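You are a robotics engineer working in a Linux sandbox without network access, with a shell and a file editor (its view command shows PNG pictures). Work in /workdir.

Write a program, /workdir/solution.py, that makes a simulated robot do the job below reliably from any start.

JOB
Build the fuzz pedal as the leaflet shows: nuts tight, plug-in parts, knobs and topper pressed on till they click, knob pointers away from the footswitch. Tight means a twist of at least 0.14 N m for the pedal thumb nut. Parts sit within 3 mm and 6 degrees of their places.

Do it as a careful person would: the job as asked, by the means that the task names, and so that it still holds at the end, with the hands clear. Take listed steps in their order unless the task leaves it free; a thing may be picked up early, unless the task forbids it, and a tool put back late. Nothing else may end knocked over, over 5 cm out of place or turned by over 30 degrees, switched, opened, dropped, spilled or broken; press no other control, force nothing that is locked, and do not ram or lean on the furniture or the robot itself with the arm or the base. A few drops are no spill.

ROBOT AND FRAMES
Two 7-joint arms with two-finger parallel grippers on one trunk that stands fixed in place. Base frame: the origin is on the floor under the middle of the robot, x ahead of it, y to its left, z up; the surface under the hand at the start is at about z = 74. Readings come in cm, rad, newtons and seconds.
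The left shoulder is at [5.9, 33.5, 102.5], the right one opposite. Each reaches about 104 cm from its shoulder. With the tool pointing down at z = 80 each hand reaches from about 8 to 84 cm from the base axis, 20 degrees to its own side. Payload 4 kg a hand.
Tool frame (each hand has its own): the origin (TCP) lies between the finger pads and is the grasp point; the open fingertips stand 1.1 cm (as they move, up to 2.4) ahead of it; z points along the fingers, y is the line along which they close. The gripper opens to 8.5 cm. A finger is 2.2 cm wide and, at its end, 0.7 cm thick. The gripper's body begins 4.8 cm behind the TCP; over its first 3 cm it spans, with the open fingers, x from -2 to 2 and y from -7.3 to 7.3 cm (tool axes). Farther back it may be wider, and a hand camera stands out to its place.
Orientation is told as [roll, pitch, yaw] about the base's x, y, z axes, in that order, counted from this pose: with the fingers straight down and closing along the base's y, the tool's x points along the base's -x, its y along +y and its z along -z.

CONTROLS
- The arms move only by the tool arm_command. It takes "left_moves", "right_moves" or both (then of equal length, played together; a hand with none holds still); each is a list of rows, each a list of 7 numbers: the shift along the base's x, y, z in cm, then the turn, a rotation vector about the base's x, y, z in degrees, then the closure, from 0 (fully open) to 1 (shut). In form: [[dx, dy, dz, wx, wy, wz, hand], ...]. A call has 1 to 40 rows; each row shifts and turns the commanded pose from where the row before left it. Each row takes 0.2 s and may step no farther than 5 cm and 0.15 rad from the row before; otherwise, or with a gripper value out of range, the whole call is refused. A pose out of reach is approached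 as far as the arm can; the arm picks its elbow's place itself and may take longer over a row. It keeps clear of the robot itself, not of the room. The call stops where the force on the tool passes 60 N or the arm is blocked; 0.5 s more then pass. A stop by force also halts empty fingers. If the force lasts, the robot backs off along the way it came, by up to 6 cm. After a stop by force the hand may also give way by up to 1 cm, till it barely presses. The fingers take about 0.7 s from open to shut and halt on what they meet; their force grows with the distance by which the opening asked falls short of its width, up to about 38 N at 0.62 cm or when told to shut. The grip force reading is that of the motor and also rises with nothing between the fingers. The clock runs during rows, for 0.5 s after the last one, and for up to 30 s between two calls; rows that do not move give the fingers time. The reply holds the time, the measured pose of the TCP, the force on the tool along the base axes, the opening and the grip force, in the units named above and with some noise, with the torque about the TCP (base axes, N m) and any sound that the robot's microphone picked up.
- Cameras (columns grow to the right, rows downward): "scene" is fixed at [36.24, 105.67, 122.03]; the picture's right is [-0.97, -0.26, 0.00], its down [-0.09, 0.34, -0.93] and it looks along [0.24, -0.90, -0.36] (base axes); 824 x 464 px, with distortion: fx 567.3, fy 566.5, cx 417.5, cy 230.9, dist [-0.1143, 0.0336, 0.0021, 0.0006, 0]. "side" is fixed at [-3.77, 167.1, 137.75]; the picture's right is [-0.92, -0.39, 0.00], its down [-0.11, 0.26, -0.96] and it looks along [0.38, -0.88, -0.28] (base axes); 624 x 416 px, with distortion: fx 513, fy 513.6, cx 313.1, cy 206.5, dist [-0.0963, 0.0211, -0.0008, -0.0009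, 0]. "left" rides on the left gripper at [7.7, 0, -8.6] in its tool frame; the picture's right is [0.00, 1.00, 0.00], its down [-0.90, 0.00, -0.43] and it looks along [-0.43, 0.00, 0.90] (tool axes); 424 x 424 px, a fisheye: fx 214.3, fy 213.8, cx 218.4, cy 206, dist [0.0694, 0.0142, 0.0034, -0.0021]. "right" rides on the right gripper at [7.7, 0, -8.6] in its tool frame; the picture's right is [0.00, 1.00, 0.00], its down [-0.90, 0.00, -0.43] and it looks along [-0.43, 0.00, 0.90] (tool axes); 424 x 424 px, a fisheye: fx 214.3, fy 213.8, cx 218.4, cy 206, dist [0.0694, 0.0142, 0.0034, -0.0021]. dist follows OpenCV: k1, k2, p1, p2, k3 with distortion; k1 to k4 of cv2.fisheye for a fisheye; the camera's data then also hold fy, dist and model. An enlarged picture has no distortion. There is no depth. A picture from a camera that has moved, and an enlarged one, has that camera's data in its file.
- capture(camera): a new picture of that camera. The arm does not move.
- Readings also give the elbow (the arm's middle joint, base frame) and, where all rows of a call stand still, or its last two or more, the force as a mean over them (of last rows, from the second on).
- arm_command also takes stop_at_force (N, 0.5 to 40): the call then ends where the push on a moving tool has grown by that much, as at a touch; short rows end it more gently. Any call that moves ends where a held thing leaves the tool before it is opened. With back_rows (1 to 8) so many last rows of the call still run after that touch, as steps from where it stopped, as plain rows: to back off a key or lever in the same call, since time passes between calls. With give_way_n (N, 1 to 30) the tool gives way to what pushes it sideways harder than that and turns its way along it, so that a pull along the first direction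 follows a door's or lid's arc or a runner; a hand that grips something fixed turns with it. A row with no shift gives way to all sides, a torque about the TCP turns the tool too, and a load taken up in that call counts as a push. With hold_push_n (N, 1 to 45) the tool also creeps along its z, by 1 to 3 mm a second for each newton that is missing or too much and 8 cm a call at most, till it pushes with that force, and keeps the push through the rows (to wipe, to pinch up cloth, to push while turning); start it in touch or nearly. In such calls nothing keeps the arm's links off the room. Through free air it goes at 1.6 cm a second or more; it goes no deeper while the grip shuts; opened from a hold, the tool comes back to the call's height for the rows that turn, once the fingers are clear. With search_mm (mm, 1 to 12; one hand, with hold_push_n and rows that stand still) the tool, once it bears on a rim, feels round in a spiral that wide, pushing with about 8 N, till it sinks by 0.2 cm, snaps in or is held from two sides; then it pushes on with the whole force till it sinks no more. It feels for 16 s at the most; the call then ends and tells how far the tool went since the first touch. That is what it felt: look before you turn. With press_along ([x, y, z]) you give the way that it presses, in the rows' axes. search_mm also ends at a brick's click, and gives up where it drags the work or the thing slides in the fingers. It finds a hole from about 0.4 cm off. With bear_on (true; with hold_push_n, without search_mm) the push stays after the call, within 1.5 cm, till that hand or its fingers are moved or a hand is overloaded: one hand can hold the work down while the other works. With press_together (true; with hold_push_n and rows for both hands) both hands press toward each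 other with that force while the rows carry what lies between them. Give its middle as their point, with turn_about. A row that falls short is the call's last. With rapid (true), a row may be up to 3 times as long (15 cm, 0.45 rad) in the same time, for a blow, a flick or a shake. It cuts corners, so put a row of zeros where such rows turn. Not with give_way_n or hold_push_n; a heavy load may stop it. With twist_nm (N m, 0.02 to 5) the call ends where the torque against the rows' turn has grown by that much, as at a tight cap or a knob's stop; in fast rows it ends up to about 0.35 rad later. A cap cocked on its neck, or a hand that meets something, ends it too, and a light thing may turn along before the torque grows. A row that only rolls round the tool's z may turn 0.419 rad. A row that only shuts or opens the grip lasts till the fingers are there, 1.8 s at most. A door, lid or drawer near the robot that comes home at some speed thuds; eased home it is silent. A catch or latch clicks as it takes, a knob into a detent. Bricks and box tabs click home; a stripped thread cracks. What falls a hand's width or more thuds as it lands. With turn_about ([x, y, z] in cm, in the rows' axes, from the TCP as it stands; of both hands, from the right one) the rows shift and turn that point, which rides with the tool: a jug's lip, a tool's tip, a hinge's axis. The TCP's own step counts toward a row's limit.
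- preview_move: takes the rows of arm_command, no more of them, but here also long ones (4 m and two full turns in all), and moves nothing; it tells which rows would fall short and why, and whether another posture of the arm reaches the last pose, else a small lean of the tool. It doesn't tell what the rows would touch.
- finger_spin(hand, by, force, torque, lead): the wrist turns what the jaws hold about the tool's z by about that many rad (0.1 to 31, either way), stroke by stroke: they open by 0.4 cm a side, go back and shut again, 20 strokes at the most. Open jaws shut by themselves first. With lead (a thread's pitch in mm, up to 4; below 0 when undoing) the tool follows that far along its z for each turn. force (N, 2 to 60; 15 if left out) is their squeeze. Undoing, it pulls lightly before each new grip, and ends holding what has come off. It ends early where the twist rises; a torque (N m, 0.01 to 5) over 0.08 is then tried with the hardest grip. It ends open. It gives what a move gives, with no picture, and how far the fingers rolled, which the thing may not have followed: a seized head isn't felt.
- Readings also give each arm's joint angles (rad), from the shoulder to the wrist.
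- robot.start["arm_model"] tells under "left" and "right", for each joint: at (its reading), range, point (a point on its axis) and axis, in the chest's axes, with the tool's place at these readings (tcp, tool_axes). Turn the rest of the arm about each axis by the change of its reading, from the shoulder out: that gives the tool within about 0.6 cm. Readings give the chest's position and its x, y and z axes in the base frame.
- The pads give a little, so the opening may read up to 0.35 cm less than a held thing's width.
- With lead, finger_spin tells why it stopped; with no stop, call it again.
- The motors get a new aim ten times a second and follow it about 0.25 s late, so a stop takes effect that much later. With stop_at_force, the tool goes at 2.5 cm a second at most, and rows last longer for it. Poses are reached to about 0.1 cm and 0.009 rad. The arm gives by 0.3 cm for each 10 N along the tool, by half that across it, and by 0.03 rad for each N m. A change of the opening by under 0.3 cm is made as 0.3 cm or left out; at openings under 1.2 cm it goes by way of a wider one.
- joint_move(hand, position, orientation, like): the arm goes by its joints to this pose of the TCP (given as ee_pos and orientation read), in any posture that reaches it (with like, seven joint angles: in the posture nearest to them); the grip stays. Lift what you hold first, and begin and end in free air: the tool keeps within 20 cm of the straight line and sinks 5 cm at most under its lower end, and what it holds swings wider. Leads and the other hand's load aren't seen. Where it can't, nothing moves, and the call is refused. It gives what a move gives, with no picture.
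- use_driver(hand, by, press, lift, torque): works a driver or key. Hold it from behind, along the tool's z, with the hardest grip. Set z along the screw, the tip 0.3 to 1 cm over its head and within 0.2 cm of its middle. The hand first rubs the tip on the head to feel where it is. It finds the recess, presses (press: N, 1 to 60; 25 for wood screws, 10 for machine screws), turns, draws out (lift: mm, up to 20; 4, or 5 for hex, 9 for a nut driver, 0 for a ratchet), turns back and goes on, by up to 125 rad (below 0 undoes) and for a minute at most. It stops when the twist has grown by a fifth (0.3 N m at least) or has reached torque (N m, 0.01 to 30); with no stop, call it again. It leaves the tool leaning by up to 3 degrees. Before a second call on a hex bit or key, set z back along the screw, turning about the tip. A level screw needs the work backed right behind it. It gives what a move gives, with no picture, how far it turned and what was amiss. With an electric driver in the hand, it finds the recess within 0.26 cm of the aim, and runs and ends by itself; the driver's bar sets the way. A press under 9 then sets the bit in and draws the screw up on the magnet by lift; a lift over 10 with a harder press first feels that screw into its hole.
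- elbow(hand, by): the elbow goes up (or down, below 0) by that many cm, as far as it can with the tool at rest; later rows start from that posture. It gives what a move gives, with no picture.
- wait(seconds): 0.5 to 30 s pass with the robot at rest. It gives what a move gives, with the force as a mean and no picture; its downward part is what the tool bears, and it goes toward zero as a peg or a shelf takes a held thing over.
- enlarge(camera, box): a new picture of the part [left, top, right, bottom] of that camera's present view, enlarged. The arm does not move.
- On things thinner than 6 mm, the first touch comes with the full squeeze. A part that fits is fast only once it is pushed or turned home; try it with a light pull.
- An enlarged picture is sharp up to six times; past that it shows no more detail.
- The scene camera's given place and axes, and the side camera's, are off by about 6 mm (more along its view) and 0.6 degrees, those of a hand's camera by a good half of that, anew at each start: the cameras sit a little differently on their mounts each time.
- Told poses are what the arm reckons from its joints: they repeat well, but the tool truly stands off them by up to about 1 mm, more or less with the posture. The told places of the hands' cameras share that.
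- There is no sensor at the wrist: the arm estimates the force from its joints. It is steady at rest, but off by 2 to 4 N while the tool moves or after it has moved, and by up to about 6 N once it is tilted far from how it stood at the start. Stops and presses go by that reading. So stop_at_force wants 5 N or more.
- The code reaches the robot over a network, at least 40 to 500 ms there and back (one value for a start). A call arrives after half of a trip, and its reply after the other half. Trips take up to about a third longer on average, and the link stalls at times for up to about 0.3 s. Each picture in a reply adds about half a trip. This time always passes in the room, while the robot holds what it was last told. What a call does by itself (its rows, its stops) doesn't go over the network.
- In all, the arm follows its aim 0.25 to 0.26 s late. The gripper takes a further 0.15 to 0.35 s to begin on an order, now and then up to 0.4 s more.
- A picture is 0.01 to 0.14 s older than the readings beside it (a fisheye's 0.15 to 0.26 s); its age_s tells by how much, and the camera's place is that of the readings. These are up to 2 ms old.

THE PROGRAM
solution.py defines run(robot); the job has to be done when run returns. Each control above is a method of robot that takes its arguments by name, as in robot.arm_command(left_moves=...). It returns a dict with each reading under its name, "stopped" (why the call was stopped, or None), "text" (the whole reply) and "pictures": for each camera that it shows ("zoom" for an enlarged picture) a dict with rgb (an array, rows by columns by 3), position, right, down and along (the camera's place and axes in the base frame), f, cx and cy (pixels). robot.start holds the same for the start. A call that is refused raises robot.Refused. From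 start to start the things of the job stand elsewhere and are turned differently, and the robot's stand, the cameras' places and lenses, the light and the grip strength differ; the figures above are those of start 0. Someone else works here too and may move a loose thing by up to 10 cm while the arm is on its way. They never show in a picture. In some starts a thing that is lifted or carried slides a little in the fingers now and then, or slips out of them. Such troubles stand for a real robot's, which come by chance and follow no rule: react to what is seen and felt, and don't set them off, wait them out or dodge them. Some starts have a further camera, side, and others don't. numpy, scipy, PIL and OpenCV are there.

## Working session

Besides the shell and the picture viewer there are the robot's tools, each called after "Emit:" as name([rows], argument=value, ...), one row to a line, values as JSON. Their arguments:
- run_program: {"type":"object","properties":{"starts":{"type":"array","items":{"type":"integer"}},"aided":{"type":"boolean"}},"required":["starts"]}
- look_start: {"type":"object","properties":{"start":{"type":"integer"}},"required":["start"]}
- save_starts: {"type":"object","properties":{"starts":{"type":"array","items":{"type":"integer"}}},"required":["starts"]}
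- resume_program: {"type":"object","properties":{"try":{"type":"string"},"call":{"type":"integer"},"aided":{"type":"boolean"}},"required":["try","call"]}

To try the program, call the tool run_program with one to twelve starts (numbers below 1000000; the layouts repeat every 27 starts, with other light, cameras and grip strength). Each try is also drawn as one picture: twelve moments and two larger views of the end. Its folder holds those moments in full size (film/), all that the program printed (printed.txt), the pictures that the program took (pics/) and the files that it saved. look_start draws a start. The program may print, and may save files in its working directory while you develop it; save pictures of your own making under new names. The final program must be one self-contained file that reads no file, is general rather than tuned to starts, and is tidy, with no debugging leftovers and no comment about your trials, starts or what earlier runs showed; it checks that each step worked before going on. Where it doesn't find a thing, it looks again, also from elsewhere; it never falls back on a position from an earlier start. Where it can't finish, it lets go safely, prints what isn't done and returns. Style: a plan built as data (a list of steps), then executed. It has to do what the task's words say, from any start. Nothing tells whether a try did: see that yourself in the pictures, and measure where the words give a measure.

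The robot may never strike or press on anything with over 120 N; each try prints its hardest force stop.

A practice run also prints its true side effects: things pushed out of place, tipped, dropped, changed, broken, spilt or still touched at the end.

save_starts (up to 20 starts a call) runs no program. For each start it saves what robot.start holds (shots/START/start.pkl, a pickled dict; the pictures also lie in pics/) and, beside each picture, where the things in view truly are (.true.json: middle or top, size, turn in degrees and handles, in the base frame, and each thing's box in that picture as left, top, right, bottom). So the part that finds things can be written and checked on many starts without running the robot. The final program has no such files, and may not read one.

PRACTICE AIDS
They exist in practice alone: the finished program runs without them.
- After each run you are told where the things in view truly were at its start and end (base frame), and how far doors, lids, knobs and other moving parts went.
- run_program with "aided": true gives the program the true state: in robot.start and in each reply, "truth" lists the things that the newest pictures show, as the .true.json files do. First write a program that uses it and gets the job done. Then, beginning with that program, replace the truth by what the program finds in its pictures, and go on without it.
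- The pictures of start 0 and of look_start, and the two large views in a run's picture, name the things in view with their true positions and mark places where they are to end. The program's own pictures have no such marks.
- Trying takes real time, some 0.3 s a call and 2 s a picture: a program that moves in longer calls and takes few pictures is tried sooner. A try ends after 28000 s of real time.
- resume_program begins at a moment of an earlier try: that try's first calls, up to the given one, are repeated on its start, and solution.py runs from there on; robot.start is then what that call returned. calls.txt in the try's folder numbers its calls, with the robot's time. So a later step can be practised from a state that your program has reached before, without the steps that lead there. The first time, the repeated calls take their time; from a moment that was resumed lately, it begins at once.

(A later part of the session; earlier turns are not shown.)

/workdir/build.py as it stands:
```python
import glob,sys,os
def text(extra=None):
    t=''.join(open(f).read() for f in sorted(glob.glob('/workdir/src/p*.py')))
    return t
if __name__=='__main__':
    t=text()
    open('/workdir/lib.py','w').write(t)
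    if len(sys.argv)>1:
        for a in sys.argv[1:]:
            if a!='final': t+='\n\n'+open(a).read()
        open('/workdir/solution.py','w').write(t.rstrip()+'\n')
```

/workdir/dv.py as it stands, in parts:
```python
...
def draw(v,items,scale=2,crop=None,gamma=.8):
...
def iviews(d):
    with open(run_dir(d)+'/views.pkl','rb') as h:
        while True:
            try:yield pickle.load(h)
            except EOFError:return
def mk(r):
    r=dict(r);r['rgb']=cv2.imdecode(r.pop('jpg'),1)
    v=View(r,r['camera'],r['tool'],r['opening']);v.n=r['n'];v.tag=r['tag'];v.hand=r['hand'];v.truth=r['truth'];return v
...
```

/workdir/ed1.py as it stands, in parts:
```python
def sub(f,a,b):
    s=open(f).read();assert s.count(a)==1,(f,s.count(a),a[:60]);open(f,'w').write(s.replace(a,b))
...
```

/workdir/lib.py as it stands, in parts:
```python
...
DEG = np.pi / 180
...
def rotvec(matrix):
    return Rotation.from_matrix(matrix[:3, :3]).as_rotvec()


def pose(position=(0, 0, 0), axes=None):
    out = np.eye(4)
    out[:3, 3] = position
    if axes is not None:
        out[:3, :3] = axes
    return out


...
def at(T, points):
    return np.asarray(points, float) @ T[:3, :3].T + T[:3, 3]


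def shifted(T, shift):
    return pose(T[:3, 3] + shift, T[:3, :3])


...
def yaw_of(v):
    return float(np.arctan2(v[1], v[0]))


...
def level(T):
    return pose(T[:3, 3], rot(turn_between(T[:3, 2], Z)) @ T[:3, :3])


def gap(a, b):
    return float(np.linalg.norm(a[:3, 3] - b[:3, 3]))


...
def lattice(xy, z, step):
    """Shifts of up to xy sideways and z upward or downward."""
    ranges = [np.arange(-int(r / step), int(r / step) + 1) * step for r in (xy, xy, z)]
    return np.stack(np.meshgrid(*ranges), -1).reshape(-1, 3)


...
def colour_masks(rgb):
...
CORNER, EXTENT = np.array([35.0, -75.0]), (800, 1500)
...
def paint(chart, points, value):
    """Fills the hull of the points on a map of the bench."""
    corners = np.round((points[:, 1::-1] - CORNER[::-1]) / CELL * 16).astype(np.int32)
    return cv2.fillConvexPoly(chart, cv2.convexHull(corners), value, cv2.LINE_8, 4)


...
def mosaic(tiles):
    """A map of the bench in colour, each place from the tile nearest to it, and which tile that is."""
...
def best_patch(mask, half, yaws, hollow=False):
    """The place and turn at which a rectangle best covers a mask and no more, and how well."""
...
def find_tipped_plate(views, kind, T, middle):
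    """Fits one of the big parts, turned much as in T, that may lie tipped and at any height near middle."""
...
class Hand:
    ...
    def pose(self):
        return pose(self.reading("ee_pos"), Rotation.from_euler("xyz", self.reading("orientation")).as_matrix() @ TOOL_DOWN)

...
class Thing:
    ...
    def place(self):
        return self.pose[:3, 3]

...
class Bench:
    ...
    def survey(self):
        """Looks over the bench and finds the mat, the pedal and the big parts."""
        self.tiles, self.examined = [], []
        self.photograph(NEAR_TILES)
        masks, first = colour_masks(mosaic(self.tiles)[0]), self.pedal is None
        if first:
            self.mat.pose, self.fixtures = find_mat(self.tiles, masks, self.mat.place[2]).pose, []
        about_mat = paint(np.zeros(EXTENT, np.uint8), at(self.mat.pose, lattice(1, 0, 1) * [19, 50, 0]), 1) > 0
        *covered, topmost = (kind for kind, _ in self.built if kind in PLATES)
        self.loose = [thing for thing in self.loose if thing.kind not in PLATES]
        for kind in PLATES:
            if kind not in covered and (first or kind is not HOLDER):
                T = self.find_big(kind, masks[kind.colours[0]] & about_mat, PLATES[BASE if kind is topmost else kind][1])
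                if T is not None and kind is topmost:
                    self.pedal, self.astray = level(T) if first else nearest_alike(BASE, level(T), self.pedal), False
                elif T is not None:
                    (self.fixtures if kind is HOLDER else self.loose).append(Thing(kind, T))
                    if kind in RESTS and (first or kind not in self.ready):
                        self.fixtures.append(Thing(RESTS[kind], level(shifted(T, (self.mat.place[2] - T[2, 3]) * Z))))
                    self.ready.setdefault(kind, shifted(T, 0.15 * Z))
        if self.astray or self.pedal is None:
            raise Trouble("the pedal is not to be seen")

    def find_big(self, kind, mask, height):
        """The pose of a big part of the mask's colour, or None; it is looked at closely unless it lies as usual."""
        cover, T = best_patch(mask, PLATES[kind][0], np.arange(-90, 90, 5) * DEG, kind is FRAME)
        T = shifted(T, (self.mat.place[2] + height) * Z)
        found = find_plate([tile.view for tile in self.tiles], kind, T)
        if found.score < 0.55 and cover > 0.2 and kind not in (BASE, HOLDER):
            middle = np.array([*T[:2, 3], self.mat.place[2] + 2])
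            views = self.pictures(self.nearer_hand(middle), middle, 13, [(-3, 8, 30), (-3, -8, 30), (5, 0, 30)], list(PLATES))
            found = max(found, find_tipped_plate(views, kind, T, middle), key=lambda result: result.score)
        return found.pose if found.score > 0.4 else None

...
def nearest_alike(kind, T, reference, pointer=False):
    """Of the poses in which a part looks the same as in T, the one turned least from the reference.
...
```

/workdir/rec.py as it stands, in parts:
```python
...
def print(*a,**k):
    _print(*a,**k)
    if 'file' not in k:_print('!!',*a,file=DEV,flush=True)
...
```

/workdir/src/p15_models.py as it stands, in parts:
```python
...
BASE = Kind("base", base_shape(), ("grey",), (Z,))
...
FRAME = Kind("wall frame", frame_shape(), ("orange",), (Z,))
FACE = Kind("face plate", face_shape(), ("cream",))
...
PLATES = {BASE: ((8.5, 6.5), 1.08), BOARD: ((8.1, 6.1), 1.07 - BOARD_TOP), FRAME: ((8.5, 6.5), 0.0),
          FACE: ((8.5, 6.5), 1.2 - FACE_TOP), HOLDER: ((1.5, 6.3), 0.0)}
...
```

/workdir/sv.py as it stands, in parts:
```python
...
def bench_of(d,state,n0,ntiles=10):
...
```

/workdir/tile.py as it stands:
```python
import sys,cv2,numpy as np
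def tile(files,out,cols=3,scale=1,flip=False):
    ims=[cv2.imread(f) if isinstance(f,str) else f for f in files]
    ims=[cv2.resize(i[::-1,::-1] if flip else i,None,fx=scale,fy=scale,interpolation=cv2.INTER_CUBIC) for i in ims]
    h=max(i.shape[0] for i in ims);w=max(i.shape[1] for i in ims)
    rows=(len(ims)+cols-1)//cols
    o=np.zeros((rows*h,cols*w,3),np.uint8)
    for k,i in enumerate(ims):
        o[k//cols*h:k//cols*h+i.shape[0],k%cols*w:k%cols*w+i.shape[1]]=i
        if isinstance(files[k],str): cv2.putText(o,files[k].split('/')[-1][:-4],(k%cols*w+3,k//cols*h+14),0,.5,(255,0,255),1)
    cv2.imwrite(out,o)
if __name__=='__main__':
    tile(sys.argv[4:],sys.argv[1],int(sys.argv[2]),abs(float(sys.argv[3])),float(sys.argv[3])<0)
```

```bash
cd /workdir && cat fi2.py; cat rec.py
```

```text
# dev only: opens the fingers on the way to practise the recovery
_follow=Hand.follow
_rng=np.random.default_rng(int.from_bytes(__import__('os').urandom(4),'little'));_DROPS={}
def _drop(self,poses,k):
    rows=[];prev=self.aim
    for i,T in enumerate((poses+[poses[-1]]*4)[:k+5]):
        rows.append([*map(float,T[:3,3]-prev[:3,3]),*map(float,rotvec(T[:3,:3]@prev[:3,:3].T)/DEG),self.closure if i<k else max(0.,1-(self.opening+2)/8.53)]);prev=T
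    r=self.rig.call('arm_command',**{f'{self.name}_moves':rows});self.aim=self.pose if r['stopped'] else prev
    _follow(self,[self.aim],3)
    dbg('DROP',self.load.kind.name,'at',poses[k][:3,3],'row',k,'of',len(poses));_print('dropped on purpose:',self.load.kind.name)
    return 'let fall for practice'
def follow(self,poses,rest=0,**o):
    poses=list(poses)
    if self.load and self.burdened and _s._getframe(1).f_code.co_name=='cross_to' and len(poses)>5 and gap(self.aim,poses[-1])>9:
        key=STEP[0]
        if not _DROPS.get(key) and _rng.random()<P_BIG:
            _DROPS[key]=1;return _drop(self,poses,int(_rng.integers(len(poses)//2-1,len(poses)-1)))
    return _follow(self,poses,rest,**o)
Hand.follow=follow
_pu=Handler.pick_up
def pick_up(self,thing,move):
    _pu(self,thing,move);key=STEP[0]
    if thing.kind in HEM and not _DROPS.get(key):
        _DROPS[key]=1;be=self.bench;hand=move.hand;r=thing.kind.shape.radius
        chart=cv2.dilate(be.heights(be.things),disc(r-.2));frames=[t for t in be.loose if t.kind is FRAME]
        for _ in range(60):
            p=_rng.uniform(-1,1,2)*[11,9]
            if frames and _rng.random()<.3:p=at(frames[0].pose,[*(_rng.choice([-1,1],2)*_rng.uniform(.75,.85)*[8.5,6.5]),0])
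            elif max(abs(p)-[8.5,6.5])<r+.8:p=at(be.pedal,[*p,0])
            else:continue
            if abs(chart[cells(p)]-be.mat.place[2])>.1:continue
            T=pose([*p[:2],be.mat.place[2]+r],thing.pose[:3,:3])
            if self.effort(Thing(thing.kind,T),be.things)<AWKWARD:continue
            tool=shifted(T,1.5*Z)@inv(hand.load.held);pts=np.concatenate(gripper_points(move.grip.width,move.grip.width+1.5,True));H=cv2.dilate(be.heights(be.things),disc(.6))
            q=at(tool,pts);tool=shifted(tool,max(0,(H[cells(q)]+.6-q[:,2]).max())*Z)
            if hand.strain(tool)>1.5:continue
            hand.travel(tool);hand.set_opening(hand.opening+1.2);dbg('DROP',thing.kind.name,'at',tool[:3,3]);_print('dropped on purpose:',thing.kind.name)
            raise Trouble('let fall for practice')
Handler.pick_up=pick_up
_mw=Builder.make_way
def make_way(self,kind):
    n=self.rig.robot.n;_mw(self,kind)
    if self.rig.robot.n>n:dbg('MADE WAY',kind.name,n,self.rig.robot.n);_print('made way for',kind.name)
Builder.make_way=make_way
STEP=[None];_perform=Builder.perform
def perform(self,step,later):
    STEP[0]=len(later);return _perform(self,step,later)
Builder.perform=perform
P_BIG=0.7;HEM=(MODULE,BLACK_KNOB)
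SKIP=(9,10,11,12,13,17,18,19,20,21,22,23,26,27,28,29)
def run(robot):dev_run(robot,cap=6000)
import pickle as _pickle, time as _time, sys as _s
np.set_printoptions(precision=3,suppress=True,linewidth=200)
class Enough(BaseException):pass
DEV=open('dev.txt','w')
def dbg(*a):
    print(*a,file=DEV);DEV.flush()
def near(r,h):
    p=np.array(r[h+'_ee_pos']);T=[t for t in r.get('truth') or [] if max(t['size'])<6 and np.linalg.norm(t['centre']-p)<3.6]
    if not T or r[h+'_gripper_force']<5:return ''
    t=min(T,key=lambda t:np.linalg.norm(t['centre']-p));return f"T{t['centre']}^{t['tilt']}".replace(' ','')
class Rec:
    """dev only: logs every call, and every view"""
    def __init__(s,robot,n0=0,cap=3000):
        s._r=robot;s.start=robot.start;s.cap=cap
        if 'arm_model' not in s.start or 'left' not in s.start.get('pictures',{}):
            base=_pickle.load(open(globals().get('BASE_PKL','/workdir/shots/0/start.pkl'),'rb'));s.start={**base,**robot.start,'pictures':base['pictures']}
        s.Refused=robot.Refused;s.n=n0;s.f=open('log.pkl','wb');s.last=robot.start;s.truth={};s.t0=_time.time()
        s._put('start',{},robot.start)
    def _put(s,name,k,r):
        q={a:b for a,b in r.items() if a!='pictures'}
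        _pickle.dump((s.n,name,k,q),s.f);s.f.flush()
        s.last=r
    def __getattr__(s,name):
        def f(**k):
            if _time.time()-s.t0>s.cap:raise Enough()
            r=getattr(s._r,name)(**k);s.n+=1;s._put(name,k,r)
            if name!='enlarge':
                h=k.get('hand') or ('left' if 'left_moves' in k else 'right')
                fr=_s._getframe(1);names=[]
                while fr and len(names)<3:
                    if fr.f_code.co_name not in('call','follow','slide','go_over','wrapped'):names.append(fr.f_code.co_name)
                    fr=fr.f_back
                snd=' '.join(l for l in r['text'].split('\n') if not l.startswith(('t:','left_','right_','chest','left joints','right joints','head pan','stops so far')))
                dbg(f"  {s.n} t{r['t']:.0f} {'<'.join(names[:2])} {h[0]}",np.array(r[h+'_ee_pos']),'F',np.array(r[h+'_force']),'w',r[h+'_opening'],near(r,h),snd.replace("the force on the tool changed by as much as was asked; the commanded pose now lies on the row's line, as far along as the tool got",'FORCE')[:300])
            return r
        return f
_views=open('views.pkl','wb')
_look=Hand.look
def _rlook(self,*a,**k):
    v=_look(self,*a,**k);r=self.rig.robot
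    v.n=r.n;fr=_s._getframe(1)
    while fr.f_code.co_name in('picture','pictures'):fr=fr.f_back
    _pickle.dump(dict(n=r.n,hand=self.name,tag=globals().get('TAG') or fr.f_code.co_name,camera=v.camera,tool=v.tool,opening=v.opening,f=v.f,cx=v.centre[0],cy=v.centre[1],truth=r.last.get('truth'),jpg=cv2.imencode('.png',v.rgb)[1]),_views);_views.flush()
    return v
Hand.look=_rlook
KIND={k.name:k for k in SMALL_KINDS+list(PLATES)+list(RESTS.values())}
def FIX(S):
    old=iter(RESTS.values());return [Thing(next(old) if n=='rests' else KIND[n],T) for n,T in S['fixtures']]
_fits=open('fits.pkl','wb');_fit=refit
def refit(views,shape,T,*a,**k):
    r=_fit(views,shape,T,*a,**k);who=_s._getframe(1).f_code.co_name
    if who in WATCH:
        name=[n for n,kk in KIND.items() if kk.shape is shape]+['S:'+kk.name for kk,sh in SIGHTS.items() if sh is shape]+['T:'+kk.name for kk,sh in TIPS.items() if sh is shape]+['?']
        _pickle.dump(dict(n=[v.n for v in views],who=who,shape=name[0],T0=T,T=r.pose,score=r.score,tool=who=='look_at_load'),_fits);_fits.flush()
        dbg(f'  {views[-1].n} fit {who} {name[0]} {r.score:.2f} n{r.points} d',r.pose[:3,3]-T[:3,3],'r',(rotvec(r.pose[:3,:3]@T[:3,:3].T)/DEG).round(1),'at',r.pose[:3,3])
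    return r
WATCH={'confirm','look_at_load','sight_pedal','look_at_seat','sight_seat'}
_rec=recognise
def recognise(views,place,kinds):
    t=_time.process_time();f=_rec(views,place,kinds)
    dbg(f'  {views[0].n} rec {place[:2].round(1)} '+' '.join('%s %.2f t%d;'%(k.name,r.score,angle(r.pose[:3,2],Z)/DEG) for k,r in f[:2])+' %.1fs'%(_time.process_time()-t))
    return f
def tilt_of(R):return round(np.arcsin(R[2,0])/DEG)
def az_of(R):return round(yaw_of(np.cross(R[:,1],Z)*-1)/DEG)
def desc(m,T):
    a=(T@inv(m.held))[:3,:3];b=(m.target@inv(m.held))[:3,:3];g=at(m.held,m.grip.middle)
    return f'{m.hand.name[0]} c{m.cost:.1f} {az_of(a)}/{tilt_of(a)}>{az_of(b)}/{tilt_of(b)} ({g[0]:.2f},{tip_of(m.grip.width)-g[2]:.2f}) w{m.grip.width:.2f}'
_pick=Handler.pick_up
def _rpick(self,thing,move):
    dbg('PICK',thing.kind.name,thing.place,'t%.0f'%(angle(thing.pose[:3,2],Z)/DEG),desc(move,thing.pose),'->',move.target[:3,3],'t%.0f'%(angle(move.target[:3,2],Z)/DEG))
    return _pick(self,thing,move)
Handler.pick_up=_rpick
def save_state(b,i):
    B=b.bench
    _pickle.dump(dict(n=b.rig.robot.n,i=i,mounts=[h.mount for h in b.rig.hands],aims=[h.aim for h in b.rig.hands],closures=[h.closure for h in b.rig.hands],mat=B.mat.pose,pedal=B.pedal,built=[(k.name,T) for k,T in B.built],
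        loose=[(t.kind.name,t.pose,t.aligned) for t in B.loose],fixtures=[(t.kind.name,t.pose) for t in B.fixtures],clutter=B.clutter.astype(np.float16),
        extra={k:v for k,v in vars(b).items() if k in('pedal_home','last_seen')}),open(f'state{i}.pkl','wb'))
    dbg(f'STATE {i} call {b.rig.robot.n} real {_time.time()-b.rig.robot.t0:.0f} cpu {_time.process_time():.0f}')
def load_state(b,f):
    S=_pickle.load(open(f,'rb'));B=b.bench
    for k,h in enumerate(b.rig.hands):
        h.mount=S['mounts'][k]
        if 'aims' in S:h.aim=S['aims'][k];h.closure=S['closures'][k]
    B.mat.pose=S['mat'];B.pedal=S['pedal'];B.clutter=S['clutter'].astype(np.float32)
    B.loose=[Thing(KIND[n],T,a) for n,T,a in S['loose']];B.fixtures=FIX(S)
    if 'built' in S:B.built=[(KIND[n],T) for n,T in S['built']]
    vars(b).update(S.get('extra',{}));B.ready={t.kind:shifted(t.pose,.15*Z) for t in B.loose if t.kind in PLATES}
    return S
def tru(rig,*names):
    for t in rig.readings.get('truth') or []:
        if any(n in t['name'] for n in names) and t['centre'][2]>76.3:dbg('   T',t['name'],t['centre'],t['yaw'],t['tilt'])

_print=print
def print(*a,**k):
    _print(*a,**k)
    if 'file' not in k:_print('!!',*a,file=DEV,flush=True)
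def dev_run(robot,first=0,last=99,state=None,n0=0,cap=5000):
    _pickle.dump(robot.start,open('start.pkl','wb'))
    b=Builder(Rig(Rec(robot,n0,cap)))
    if state:load_state(b,state);b.bench.astray=False
    try:
        for i,step in list(enumerate(PLAN))[first:last]:
            if i in globals().get('SKIP',()):continue
            dbg('== step',i,step)
            ok=b.perform(step,PLAN[i+1:])
            if step.kind:tru(b.rig,'base',step.kind.name.split()[-1])
            save_state(b,i+1)
            if not ok:
                print('FAILED',i,step)
                if step.kind in PLATES or step.kind is SPACER or step.kind is None:break
            if globals().get('AFTER'):AFTER(b,i,step)
        else:print('built')
        b.withdraw()
    except Enough:print('TIME CAP')
    return b
_tk=Bench.take_stock
def _rtk(self,w):
    _tk(self,w);dbg('STOCK call',self.rig.robot.n,'lacking',[k.name for k in self.lacking(w,[*SMALL_KINDS,*PLATES])])
    save_state(type('B',(),dict(bench=self,rig=self.rig))(),'S%d'%self.rig.robot.n)
Bench.take_stock=_rtk

_pointer=pointer_of
def pointer_of(views,T):
    r=_pointer(views,T);who=_s._getframe(1).f_code.co_name
    if who in('look_at_seat','look_at_load','AFTER','inspect'):dbg(f'  {views[-1].n} pointer {who}',None if r is None else round(r/DEG,1))
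    return r
```

```bash
cd /workdir && cat > t70.py <<'E'
from dv import *
from sv import bench_of
import time
ims=[]
CASES=(('032_start165',630),('032_start168',557),('032_start169',520),('032_start170',614),('032_start171',557))
for d,n in CASES:
    kind=FACE;D='runs/'+d
    R=[r for r in iviews(D) if n-60<r['n']<=n]
    n0=[r['n'] for r in R if r['tag']=='photograph'][-10]
    print(d,[(r['n'],r['tag']) for r in R if r['n']>n0+15])
    B=bench_of(D,'S%d'%n,n0)
    V=[mk(r) for r in R if r['tag']=='find_big'][-3:]
    tr=[t for t in V[-1].truth if 'face' in t['name'] or 'base' in t['name']]
    print('  truth',[(t['name'],t['centre'],t['yaw'],t['tilt']) for t in tr],'pedal',B.pedal[:3,3],yaw_of(B.pedal[:3,0])/DEG)
    masks=colour_masks(mosaic(B.tiles)[0]);about=paint(np.zeros(EXTENT,np.uint8),at(B.mat.pose,lattice(1,0,1)*[19,50,0]),1)>0
    cover,T=best_patch(masks[kind.colours[0]]&about,PLATES[kind][0],np.arange(-90,90,5)*DEG,kind is FRAME)
    T=shifted(T,(B.mat.place[2]+PLATES[kind][1])*Z)
    best=None
    for h in (2,6):
        middle=np.array([*T[:2,3],B.mat.place[2]+h])
        t=time.time();r=find_tipped_plate(V,kind,T,middle)
        print('  ',h,'cover %.2f'%cover,T[:3,3],'yaw %.0f'%(yaw_of(T[:3,0])/DEG),'score %.2f'%r.score,r.pose[:3,3],(rotvec(r.pose)/DEG).round(1),'%.1fs'%(time.time()-t))
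        if best is None or r.score>best.score:best=r
    ims+=[draw(v,[(kind.shape,best.pose)],1) for v in V]
tile(ims,'pics/a.png',3,0.7)
E
python3 t70.py
```

```text
032_start165 [(616, 'photograph'), (618, 'photograph'), (620, 'find_big'), (622, 'find_big'), (624, 'find_big'), (626, 'find_big'), (628, 'find_big'), (630, 'find_big')]
  truth [('pedal base', [72.5, -7.5, 78.3], -90.0, 0), ('pedal face plate', [72.9, -7.0, 83.1], -91.0, 2)] pedal [72.485 -7.352 76.247] 0.20949368008564706
   2 cover 0.78 [73.95  -6.05  72.096] yaw -5 score 0.38 [76.494 -7.136 73.698] [-50.4   0.1 172.4] 17.8s
   6 cover 0.78 [73.95  -6.05  72.096] yaw -5 score 0.97 [72.748 -7.004 77.944] [ 0.   1.8 -0.5] 19.6s
032_start168 [(543, 'photograph'), (545, 'photograph'), (547, 'find_big'), (549, 'find_big'), (551, 'find_big'), (553, 'find_big'), (555, 'find_big'), (557, 'find_big')]
  truth [('pedal base', [72.5, -12.5, 78.3], -90.0, 0), ('pedal face plate', [74.0, -11.3, 83.1], -86.0, 2)] pedal [ 72.569 -12.228  76.292] 0.0773592643578395
   2 cover 0.75 [ 76.35  -10.45   72.103] yaw 5 score 0.36 [ 76.932 -11.554  74.426] [  43.5   -6.2 -170.6] 19.3s
   6 cover 0.75 [ 76.35  -10.45   72.103] yaw 5 score 0.93 [ 73.837 -11.246  77.931] [0.1 1.7 4. ] 18.8s
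032_start169 [(512, 'photograph'), (514, 'photograph'), (516, 'find_big'), (518, 'find_big'), (520, 'find_big')]
  truth [('pedal base', [72.5, -2.5, 78.3], -90.0, 0), ('pedal face plate', [72.5, -2.5, 81.7], -90.0, 2)] pedal [72.539 -2.596 76.196] -0.3388107348890806
   2 cover 0.68 [73.55  -1.65  72.088] yaw 0 score 0.39 [76.408 -2.536 73.043] [  53.8   -1.  -171.8] 20.6s
   6 cover 0.68 [73.55  -1.65  72.088] yaw 0 score 0.89 [72.791 -2.492 76.521] [-0.2 -2.1  0.1] 19.0s
032_start170 [(600, 'photograph'), (602, 'photograph'), (604, 'find_big'), (606, 'find_big'), (608, 'find_big'), (610, 'find_big'), (612, 'find_big'), (614, 'find_big')]
  truth [('pedal base', [72.5, -7.5, 78.3], -90.0, 0), ('pedal face plate', [72.5, -7.5, 81.4], -90.0, 0)] pedal [72.323 -7.56  76.42 ] -0.07196167567399468
   2 cover 0.81 [73.15  -6.85  72.093] yaw 5 score 0.38 [76.275 -7.543 75.003] [ -0.8 -42.3   0.1] 17.5s
   6 cover 0.81 [73.15  -6.85  72.093] yaw 5 score 0.88 [72.386 -7.492 76.213] [-0.1 -0.   0.1] 19.4s
032_start171 [(543, 'photograph'), (545, 'photograph'), (547, 'find_big'), (549, 'find_big'), (551, 'find_big'), (553, 'find_big'), (555, 'find_big'), (557, 'find_big')]
  truth [('pedal base', [72.5, -7.6, 78.3], -89.0, 0), ('pedal face plate', [72.5, -7.6, 81.4], -89.0, 0)] pedal [72.51  -7.669 76.497] 0.6715226232993481
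   2 cover 0.81 [73.55  -7.25  72.097] yaw 5 score 0.42 [74.259 -7.668 73.789] [  28.8   -0.7 -176.9] 18.2s
   6 cover 0.81 [73.55  -7.25  72.097] yaw 5 score 0.89 [72.494 -7.639 76.253] [-0.  -0.1  0.8] 18.7s
```

```bash
cd /workdir && rm -rf src_032 && cp -r src src_032 && cat ed1.py && cat > /tmp/e.py <<'E'
import sys; sys.path.insert(0,'/workdir')
from ed1 import *
sub(B,'''                    self.pedal, self.astray = level(T) if first else nearest_alike(BASE, level(T), self.pedal), False
''','''                    T = level(T) if first else nearest_alike(BASE, level(T), self.pedal)
                    self.pedal, self.astray = T if first or self.astray or gap(T, self.pedal) > 0.6 else self.pedal, False
''')
sub(B,'''            found = max(found, find_tipped_plate(views, kind, T, middle), key=lambda result: result.score)
''','''            for rise in (0, 4):
                if found.score < 0.7:
                    found = max(found, find_tipped_plate(views, kind, T, middle + rise * Z), key=lambda result: result.score)
''')
E
python3 /tmp/e.py && python3 build.py && cat src/p30_hands.py
```

```text
def sub(f,a,b):
    s=open(f).read();assert s.count(a)==1,(f,s.count(a),a[:60]);open(f,'w').write(s.replace(a,b))
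H,B,R,G,D,U='src/p30_hands.py','src/p40_bench.py','src/p22_recognise.py','src/p50_grasps.py','src/p60_handler.py','src/p70_builder.py'

# ---------------------------------------------------------------------------- arms and cameras

TOOL_DOWN = np.diag([-1.0, 1.0, -1.0])
MOUNT = pose([7.69, 0, -8.59], np.stack([Y, unit([-0.9027, 0, -0.4303]), unit([-0.4303, 0, 0.9027])], 1))
UPPER_ARM, FOREARM, WRIST_TO_TCP = 42.1, 31.4, 31.0
FULL_STRETCH = 72.6
CARRY_LEVEL = 88.0
EASY_POSTURE = [0, 0.3, 0, 1.8, 0, 1.0, 0]


class Trouble(Exception):
    """A step did not go as it should."""


class OutOfReach(Trouble):
    """An arm cannot get where it would have to be."""


class Rig:
    """The robot and its latest readings."""

    def __init__(self, robot):
        self.robot, self.readings, self.sounds = robot, dict(robot.start), ""
        self.hands = [Hand(self, "left"), Hand(self, "right")]

    def call(self, control, **arguments):
        try:
            reply = getattr(self.robot, control)(**arguments)
        except self.robot.Refused as refusal:
            raise Trouble(f"{control} was refused: {refusal}") from None
        self.readings.update(reply)
        self.sounds += reply["text"].partition("heard:")[2].partition("\n")[0]
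        return reply

    def heard(self, *sounds):
        return any(sound in self.sounds for sound in sounds)


class Hand:
    def __init__(self, rig, name):
        self.rig, self.name = rig, name
        self.side = 1 if name == "left" else -1
        self.shoulder = np.add(rig.readings["arm_model"][name]["point"][1], rig.readings["chest position"])
        self.lens = rig.readings["pictures"][name]
        self.mount, self.aim, self.closure, self.load = MOUNT, self.pose, 0.0, None
        self.home = pose(self.shoulder + [40, 12 * self.side, -2], tool_axes(0, 10 * DEG))

    def reading(self, what):
        return np.array(self.rig.readings[f"{self.name}_{what}"], float)

    @property
    def pose(self):
        return pose(self.reading("ee_pos"), Rotation.from_euler("xyz", self.reading("orientation")).as_matrix() @ TOOL_DOWN)

    @property
    def opening(self):
        return float(self.reading("opening"))

    @property
    def burdened(self):
        return self.load is not None and self.load.kind in PLATES

    @property
    def wound_up(self):
        """Whether the elbow has swung far out or the wrist has come round the other way."""
        joints = self.reading("joint angles")
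        return abs(joints[2]) > 1.7 or joints[5] < -0.8 or abs(joints[6]) > 2.9

    # The arm, taken with its elbow up.

    def forearm(self, position, pointing):
        """The forearm's axes (up, across, along) and the distance from shoulder to wrist."""
        span = position - WRIST_TO_TCP * pointing - self.shoulder
        stretch, out = np.linalg.norm(span), unit(span)
        dip = np.arccos(np.clip((FOREARM ** 2 + stretch ** 2 - UPPER_ARM ** 2) / (2 * FOREARM * stretch), -1, 1))
        up = unit(Z - out[2] * out)
        along, up = np.cos(dip) * out - np.sin(dip) * up, np.sin(dip) * out + np.cos(dip) * up
        return np.stack([up, np.cross(along, up), along], 1), stretch

    def untwisted(self, position, pointing):
        axes = self.forearm(position, pointing)[0]
        return rot(turn_between(axes[:, 2], pointing)) @ axes

    def twist(self, T):
        """The tool's roll against the forearm: 0 with the camera on top."""
        return yaw_of(self.untwisted(T[:3, 3], T[:3, 2]).T @ T[:3, 0])

    def strain(self, T):
        """How near a pose is to the ends of the arm's range: 0 when easy, infinite when beyond."""
        axes, stretch = self.forearm(T[:3, 3], T[:3, 2])
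        up, across, along = T[:3, 2] @ axes
        bend, twist = np.arccos(np.clip(along, -1, 1)), self.twist(T)
        last_joint = twist + np.arctan(across / (-up + 1e-9)) * min(1, bend / 0.5)
        excess = np.array([(stretch - 69) / (FULL_STRETCH - 69), (38 - stretch) / 8, (bend - 1.7) / 0.25,
                           (max(abs(twist), abs(last_joint)) - 2.0) / 0.75])
        if excess.max() > 1:
            return np.inf
        return float((np.maximum(excess, 0) ** 2).sum() + max(0, 1 - bend / 0.3) * 0.5)

    def within_easy_turn(self, T):
        """Whether the tool can simply turn from where it is to a pose nearby."""
        return swivel(self.aim, T) < 25 * DEG and angle(T[:3, 2], -Z) < STEEPEST + 7 * DEG

    def sweep(self, start, end, twist):
        """Poses from start to end, one a row, that never roll the wrist past its stop."""
        swing, target = turn_between(start[:3, 2], end[:3, 2]), self.twist(end)

        def between(s):
            position = start[:3, 3] + s * (end[:3, 3] - start[:3, 3])
            axes = self.untwisted(position, rot(s * swing) @ start[:3, 2])
            return pose(position, axes @ rot((twist + s * (target - twist)) * Z))

        count = max(1, int(np.ceil(max(gap(start, end) / 4.1, np.linalg.norm(swing) / 0.14))))
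        while True:
            poses = [start] + [between((k + 1) / count) for k in range(count)]
            worst = max(swivel(a, b) for a, b in zip(poses, poses[1:])) / 0.145
            if worst <= 1:
                return poses[1:]
            count = max(count + 1, int(count * worst))

    def present_twist(self):
        joints = self.reading("joint angles")
        felt, twist = self.side * (joints[4] + joints[6]), self.twist(self.aim)
        return twist + 2 * np.pi * round((felt - twist) / (2 * np.pi))

    def overhead(self, T):
        """The pose at carrying height above T, drawn in toward the shoulder if the arm is too short."""
        T = shifted(T, max(0.0, CARRY_LEVEL + 2 * self.burdened - T[2, 3]) * Z)
        if self.burdened:
            T = shifted(T, max(0.0, CARRY_LEVEL - 4.5 - at(T @ self.load.held, self.load.kind.hull)[:, 2].min()) * Z)
        while self.forearm(T[:3, 3], T[:3, 2])[1] > FULL_STRETCH:
            T = shifted(T, 0.3 * unit(flat(self.shoulder + WRIST_TO_TCP * T[:3, 2] - T[:3, 3])))
        return T

    # Commands.

    def follow(self, poses, rest=0, **options):
        """Sends the tool through the poses and tells why it was stopped, if it was."""
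        poses = list(poses) + [poses[-1] if poses else self.aim] * rest
        for first in range(0, len(poses), 40):
            rows, start = [], self.aim
            for before, T in zip([start] + poses[first:], poses[first:first + 40]):
                turn = rotvec(T[:3, :3] @ before[:3, :3].T) / DEG
                rows.append([*map(float, T[:3, 3] - before[:3, 3]), *map(float, turn), self.closure])
            reply = self.rig.call("arm_command", **{f"{self.name}_moves": rows}, **options)
            self.aim, stopped = T, reply["stopped"]
            if "out of reach" in reply["text"]:
                self.aim = self.pose
                raise OutOfReach(f"the {self.name} arm cannot follow")
            if stopped and "row's line" in stopped or not stopped and "hold_push_n" in options:
                way = unit(options.get("press_along", T[:3, 3] - start[:3, 3]))
                self.aim = shifted(T, way * (way @ (self.pose[:3, 3] - T[:3, 3])))
            elif stopped:
                self.aim = self.pose
            still = rest > 1 and not options and first + 40 >= len(poses)
            if gap(self.aim, self.pose) > (0.35 if still else 1.5) or swivel(self.aim, self.pose) > (0.025 if still else 0.1):
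                self.aim = self.pose
            if stopped:
                return stopped
        return None

    def slide(self, T, step=2.5, rest=0, **options):
        """Goes straight to a pose nearby."""
        return self.follow(straight(self.aim, T, step), rest, **options)

    def travel(self, T, rest=3):
        """Goes up to carrying height, across and down to a pose, with the other hand out of the way."""
        for other in self.rig.hands:
            if other is not self and gap(other.aim, other.home) > 1:
                other.go_over(other.home)
        self.go_over(T, rest)

    def go_over(self, T, rest=0):
        with suppress(OutOfReach):
            self.cross_to(T, rest)
            if self.load or not self.wound_up:
                return
        self.unwind()
        self.cross_to(T, rest)

    def unwind(self):
        """Goes home and takes up an easy posture there."""
        with suppress(OutOfReach):
            self.slide(self.overhead(self.aim))
        with suppress(OutOfReach):
            self.follow(self.sweep(self.aim, self.home, self.present_twist()))
        angles = Rotation.from_matrix(self.home[:3, :3] @ TOOL_DOWN).as_euler("xyz")
        with suppress(Trouble):
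            self.rig.call("joint_move", hand=self.name, position=self.home[:3, 3].tolist(), orientation=angles.tolist(), like=EASY_POSTURE)
        self.aim = self.pose

    def cross_to(self, T, rest):
        start, end = self.overhead(self.aim), self.overhead(T)
        poses = straight(start, end, 2.5) if self.burdened else self.sweep(start, end, self.present_twist())
        if self.load and not self.burdened:
            start, *poses = self.load.lowered([start] + poses, self.aim[2, 3], T[2, 3])
            end = poses[-1]
        if gap(self.aim, start) > 0.1:
            poses = straight(self.aim, start, 3.5) + [start] + poses
        if gap(end, T) > 0.1:
            poses = poses + [end] + straight(end, T, 3)
        stopped = self.follow(poses, rest)
        if stopped:
            raise Trouble(f"the {self.name} hand was stopped on its way: {stopped}")

    def drag(self, T):
        """Draws what the fingers hold over the mat, making up for how far the arm lags behind under the load."""
        if self.slide(T, 0.5, rest=2, stop_at_force=28):
            return
        lag = flat(T[:3, 3] - self.pose[:3, 3])
        if not self.follow([shifted(self.aim, share * lag) for share in (0.3, 0.6, 1, 1, 1, 1, 0.5, 0, 0)]):
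            self.aim = T

    def viewpoint(self, target, eye):
        """A tool pose that has the camera at eye, or as near it as the arm gets, and shows the target."""
        azimuth = yaw_of(eye - self.shoulder)
        for back in np.arange(0, 40, 1.5):
            place = eye - back * heading(azimuth)
            for tilt in np.array([15, 20, 25, 30, 35, 40]) * DEG:
                axes = tool_axes(azimuth, tilt)
                T = pose(place - axes @ self.mount[:3, 3], axes)
                if self.strain(T) < 0.7 and angle(target - place, T[:3, 2]) < 46 * DEG:
                    return T
        raise OutOfReach(f"the {self.name} hand cannot look at {np.round(target, 1)}")

    def set_opening(self, width, now=True):
        self.closure = float(np.clip(1 - width / FULL_OPENING, 0, 1))
        if now:
            self.follow([self.aim])

    def calibrate(self):
        """Finds how the camera really sits on its mount from where it sees the finger pads."""
        toward = unit(MOUNT[:3, 3])
        for shift in (0 * X, -12 * X, 10 * X - 12 * self.side * Y):
            self.go_over(shifted(self.home, shift))
            views = []
            for width in (1.8, FULL_OPENING):
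                self.set_opening(width)
                self.follow([], 2)
                tip, half = tip_of(self.opening), self.opening / 2 + 1
                view = self.look(at(self.pose, list(itertools.product((-1.1, 1.1), (-half, half), (tip, tip - 3.8)))), 0.5)
                view.camera, view.screens = MOUNT, []
                views.append(view)
            pads = [pad_marks(view.opening) for view in views]
            depths = [pose(d * toward) for d in np.arange(-1.4, 1.4, 0.08)]
            start = scan(views, pads, depths, lattice(1.1, 0, 0.04) @ rot(turn_between(Z, toward)).T, 0.05)[0][1]
            fits = [fit(views, pads, shifted(start, d * Z), 0.12, (0.5, 0.5, 0.5, 0.012, 0.012, 0.012), np.eye(4))
                    for d in np.arange(-0.6, 0.61, 0.15)]
            result = max(fits, key=lambda each: each.score)
            if result.score > 0.7:
                self.mount = inv(result.pose) @ MOUNT
                return
        raise Trouble(f"the {self.name} camera does not show the finger pads clearly")

    def look(self, points, margin=0.0):
        """An enlarged picture of the given places."""
        tool = self.pose
        camera = tool @ self.mount
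        p = at(inv(camera), np.atleast_2d(points))
        p = np.concatenate([p + margin * d for d in (X, -X, Y, -Y)])
        off_axis = np.maximum(np.hypot(p[:, 0], p[:, 1]), 1e-6)
        theta = np.arctan2(off_axis, p[:, 2])
        bent = theta * np.polyval([*self.lens["dist"][::-1], 1], theta ** 2)
        uv = p[:, :2] * (self.lens["f"] * bent / off_axis)[:, None] + [self.lens["cx"], self.lens["cy"]]
        size = len(self.lens["rgb"])
        half = np.clip(np.ptp(uv, axis=0).max() / 2, size / 12, size / 2.6)
        middle = np.clip((uv.min(0) + uv.max(0)) / 2, half, size - half)
        box = [round(float(v)) for v in (*(middle - half), *(middle + half))]
        picture = self.rig.call("enlarge", camera=self.name, box=box)["pictures"]["zoom"]
        return View(picture, camera, tool, self.opening)


def straight(start, end, step):
    shift, turn = end[:3, 3] - start[:3, 3], rotvec(end[:3, :3] @ start[:3, :3].T)
    count = max(1, int(np.ceil(max(np.linalg.norm(shift) / step, np.linalg.norm(turn) / 0.1))))
    return [pose(start[:3, 3] + s * shift, rot(s * turn) @ start[:3, :3]) for s in np.arange(1, count + 1) / count]


def tool_axes(azimuth, tilt):
    """The tool leaning by tilt, its fingers pointing along azimuth, the camera on top."""
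    return rot((azimuth + np.pi) * Z) @ rot(tilt * Y) @ TOOL_DOWN
```

```bash
cd /workdir && cat src/p60_handler.py; cat src/p00_head.py | head -40
```

```text
# ---------------------------------------------------------------------------- handling parts

TOUCH = 6.0
HEADROOM = 2.2
DOWNWARD = [0, 0, -1]

# How a part may sit otherwise than it was taken: nearly as it was, shifted, or turned about the jaws' line too.
AS_TAKEN, SHIFTED, TURNED = (0.05, 0.02, 0.05, 0.002, 0.002, 0.002), (0.2, 0.05, 0.2, 0.002, 0.002, 0.002), (0.2, 0.05, 0.2, 0.02, 0.1, 0.02)
SAGGED = (1, 1, 1, 0.1, 0.1, 0.1)


@dataclass
class Load:
    """A part between the fingers: held is its pose in the tool's frame, origin where it was taken from."""
    kind: Kind
    grip: Grip
    held: np.ndarray
    origin: np.ndarray
    skyline: np.ndarray

    def lowered(self, poses, first, last):
        """A way through the air, brought down to keep just well over what is below; first and last are its ends' least heights."""
        points = np.concatenate([*gripper_points(self.grip.width, self.grip.width, False), at(self.held, self.kind.hull)])
        spare = np.array([(p[:, 2] - self.skyline[cells(p)]).min() - HEADROOM for p in (at(T, points) for T in poses)])
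        spare = ndimage.minimum_filter1d(spare, 3, mode="nearest")
        spare[[0, -1]] = np.minimum(spare[[0, -1]], [poses[0][2, 3] - first, poses[-1][2, 3] - last])
        rows = np.arange(len(poses))
        drops = (np.maximum(spare, 0) + 0.8 * abs(rows[:, None] - rows)).min(1)
        return [shifted(T, -drop * Z) for T, drop in zip(poses, drops)]


def way_in(tool):
    """The direction from which the fingers come to a pose: upward, but square to the jaws."""
    jaw = tool[:3, 1]
    return unit(Z - jaw[2] * jaw)


def centred(held, grip):
    """A part's pose in the tool once the pads have squared it up between them."""
    jaw = held[:3, :3] @ grip.jaw
    held = turned(held, turn_between(jaw, np.sign(jaw[1]) * Y), at(held, grip.middle))
    return shifted(held, -at(held, grip.middle)[1] * Y)


def better(usual, other, margin):
    """The other fit if it beats the usual one by the margin."""
    return other if other.score > usual.score + margin else usual


def pinches(hand, grip):
    return (0.5 if grip.rough else grip.width - min(0.45, 0.6 * grip.width)) < hand.opening < grip.width + 0.25


def holds(hand):
    return hand.load is not None and pinches(hand, hand.load.grip)


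class Handler:
    """Picks parts up and sets them down."""

    def __init__(self, rig):
        self.rig, self.bench = rig, Bench(rig)
        self.last_seen = None

    def descend(self, hand, T, force=TOUCH):
        """Goes gently to a pose below and tells how far short of it the tool ends."""
        hand.slide(T, 0.5, stop_at_force=force)
        return float(hand.pose[2, 3] - T[2, 3])

    def sink(self, hand, T):
        """Goes gently straight down to the height of a pose."""
        return self.descend(hand, shifted(hand.aim, (T[2, 3] - hand.aim[2, 3]) * Z))

    def steady(self, hand, T, within=0.05, tries=3):
        """Comes down to a pose nearby, and does so again, allowing for the miss, till it is met well."""
        aim = T
        for _ in range(tries):
            hand.follow(straight(hand.aim, shifted(aim, 0.8 * Z), 1.5) + [shifted(aim, z * Z) for z in (0.8, 0.4, 0)], rest=2)
            miss = T[:3, 3] - hand.pose[:3, 3]
            if np.linalg.norm(flat(miss)) < within and abs(miss[2]) < 0.2:
                break
            aim = shifted(pose(hand.aim[:3, 3], T[:3, :3]), 0.8 * miss)

    def confirm(self, hand, thing):
        """Checks that a part still lies where it was, and touches up its pose.

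        Seen at a flat angle, it takes a second picture from higher up to tell how far off it is.
        """
        shape, big = thing.kind.shape, thing.kind in PLATES
        views = [self.bench.picture(hand, at(thing.pose, shape.skin) if big else thing.place, 1.0 + shape.radius * (not big), [thing])]
        if not big and unit(views[0].eye - thing.place)[2] < 0.72:
            hand.slide(shifted(hand.aim, 6 * Z), rest=3)
            views.append(self.bench.picture(hand, thing.place, 1.0 + shape.radius, [thing]))
        slack = (1, 1, 0.5, 0.05, 0.05, 0.1) if big else (0.3, 0.3, 0.3 if views[1:] else 0.01, 0.005, 0.005, 0.1)
        result = refit(views, shape, thing.pose, (0.25, 0.5, 0.8) if big else (0.15, 0.3, 0.5), slack)
        if result.points > 15:
            if result.score < (0.38 if big else 0.25) or colour_share(views, thing.kind, result.pose) < 0.15 * (not big):
                raise Trouble(f"the {thing.kind.name} is no longer where it was")
            thing.pose = nearest_alike(thing.kind, result.pose, thing.pose)

    def hover(self, T, move):
        """Brings the opened hand over a part in the pose T."""
        tool = T @ inv(move.held)
        move.hand.set_opening(move.opening, now=False)
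        move.hand.travel(shifted(tool, HOVER * way_in(tool)))

    def take_hold(self, thing, move):
        hand, tool = move.hand, thing.pose @ inv(move.held)
        self.steady(hand, shifted(tool, 2.2 * way_in(tool)), 0.09, 2)
        tool = shifted(hand.aim, -2.2 * way_in(tool))
        if all(self.descend(hand, tool) > 0.3 for _ in range(2)):
            raise Trouble(f"the fingers met something on their way to the {thing.kind.name}")
        hand.set_opening(0)
        if not pinches(hand, move.grip):
            raise Trouble(f"the fingers did not get the {thing.kind.name}")

    def pick_up(self, thing, move):
        hand = move.hand
        self.hover(thing.pose, move)
        self.bench.loose.remove(thing)
        self.last_seen = thing.place
        skyline = cv2.dilate(np.maximum(self.bench.heights(self.bench.things), np.float32(self.bench.mat.place[2] + 0.8)), disc(2.0))
        self.confirm(hand, thing)
        self.take_hold(thing, move)
        hand.load = Load(thing.kind, move.grip, centred(inv(hand.pose) @ thing.pose, move.grip), thing.pose, skyline)
        stopped = hand.slide(shifted(hand.aim, 2.5 * Z), 0.9)
        if stopped or not holds(hand):
            raise Trouble(f"the {thing.kind.name} did not come up: {stopped}")

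    def look_at_load(self, hand):
        """Finds out from a picture, which it gives, how the part really sits between the fingers."""
        load = hand.load
        shape = load.kind.shape
        view = hand.look(at(hand.pose @ load.held, shape.skin), 0.7)
        view.camera, view.screens = hand.mount, [(gripper_shape(hand.opening), np.eye(4))]
        if hand.burdened:
            slack, margin = SAGGED, 0.0
            result = refit([view], shape, load.held, (0.25, 0.5, 0.8), slack)
        else:
            slack, margin = TURNED, 0.07 if load.kind is NUT else 0.17
            fits = [refit([view], shape, load.held, (0.12, 0.25), each) for each in (AS_TAKEN, SHIFTED, TURNED)]
            result = better(better(fits[0], fits[1], 0.08), fits[2], margin)
        if result.score < 0.55:
            turns = np.arange(-30, 31, 3) * DEG / (3 if hand.burdened else 1)
            poses = [turned(load.held, a * Y, at(load.held, load.grip.middle)) for a in turns]
            start = scan([view], shape, poses, lattice(0.8, 0, 0.06)[:, [0, 2, 1]], 0.08)[0][1]
            result = better(result, refit([view], shape, start, (0.1, 0.3), slack), margin * (result.score > 0.35))
        if result.score < 0.35:
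            raise Trouble(f"the {load.kind.name} is not to be seen between the fingers")
        load.held = nearest_alike(load.kind, result.pose, load.held)
        return view

    def let_go(self, hand):
        """Opens the fingers a little and lifts them clear."""
        hand.set_opening(min(max(hand.opening + 0.75, 1.25), FULL_OPENING))
        hand.load = None
        hand.slide(shifted(hand.aim, 2.5 * way_in(hand.aim)), 0.9)

    def set_down(self, hand, T):
        """Lays the held part down in the pose T and looks how it has come to rest."""
        kind = hand.load.kind
        hand.travel(shifted(T @ inv(hand.load.held), HOVER * Z))
        with suppress(Trouble):
            self.look_at_load(hand)
        tool = nearest_alike(kind, T, hand.pose @ hand.load.held) @ inv(hand.load.held)
        if not hand.within_easy_turn(tool):
            part = hand.aim @ hand.load.held
            tool = shifted(hand.aim, (at(T, kind.hull)[:, 2].min() - at(part, kind.hull)[:, 2].min()) * Z)
        hand.slide(shifted(tool, 1.5 * Z))
        self.descend(hand, shifted(tool, -0.2 * Z))
        self.let_go(hand)
        self.last_seen = T[:3, 3]
        thing = Thing(kind, T) if kind in PLATES else self.bench.examine(T[:3, 3], [kind], hand)
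        if thing is None:
            raise Trouble(f"the {kind.name} did not stay where it was set down")
        if kind in PLATES:
            self.bench.loose.append(thing)
        thing.score = 1.0
        return thing

    def free_hands(self):
        """After a trouble: puts back what is still held, and lifts the hands."""
        for hand in self.rig.hands:
            with suppress(Trouble):
                if holds(hand):
                    self.set_down(hand, shifted(hand.load.origin, 0.15 * Z))
            if holds(hand):
                raise Trouble(f"the {hand.load.kind.name} could not be put back")
            if hand.load:
                self.last_seen = (hand.pose @ hand.load.held)[:3, 3]
            if hand.load or hand.closure > 0.9:
                self.let_go(hand)
"""Builds the fuzz pedal of the leaflet with two arms and their hand cameras.

Lengths are in cm and angles in rad. A pose is a 4 x 4 matrix. A part's own z points up as it
sits in the pedal; the pedal's own x points from the footswitch to the knobs.
"""
import itertools
from contextlib import suppress
from dataclasses import dataclass
from functools import cache, cached_property

import cv2
import numpy as np
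from scipy import ndimage
from scipy.spatial import ConvexHull
from scipy.spatial.transform import Rotation

X, Y, Z = np.eye(3)
DEG = np.pi / 180


# ---------------------------------------------------------------------------- poses

def unit(v):
    v = np.asarray(v, float)
    return v / np.maximum(np.linalg.norm(v, axis=-1, keepdims=True), 1e-9)


def rot(vector):
    return cv2.Rodrigues(np.asarray(vector, float))[0]


def rotvec(matrix):
    return Rotation.from_matrix(matrix[:3, :3]).as_rotvec()


def pose(position=(0, 0, 0), axes=None):
    out = np.eye(4)
    out[:3, 3] = position
    if axes is not None:
        out[:3, :3] = axes
```

```bash
cd /workdir && python3 build.py final && python3 -c "
import ast,re,collections
s=open('solution.py').read();t=ast.parse(s)
names=[n.name for n in ast.walk(t) if isinstance(n,(ast.FunctionDef,ast.ClassDef))]
names+=[x.id for n in t.body if isinstance(n,ast.Assign) for tt in n.targets for x in ast.walk(tt) if isinstance(x,ast.Name)]
print([n for n in set(names) if len(re.findall(r'\b'+n+r'\b',s))<2])
print(len(s.splitlines()),max(map(len,s.splitlines())))
import solution;print(len(solution.PLAN))
"; grep -n "open(\|import \|truth" solution.py; cp solution.py final_033.py
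```

```text
['__str__', 'run']
2502 144
30
6:import itertools
7:from contextlib import suppress
8:from dataclasses import dataclass
9:from functools import cache, cached_property
11:import cv2
12:import numpy as np
13:from scipy import ndimage
14:from scipy.spatial import ConvexHull
15:from scipy.spatial.transform import Rotation
```

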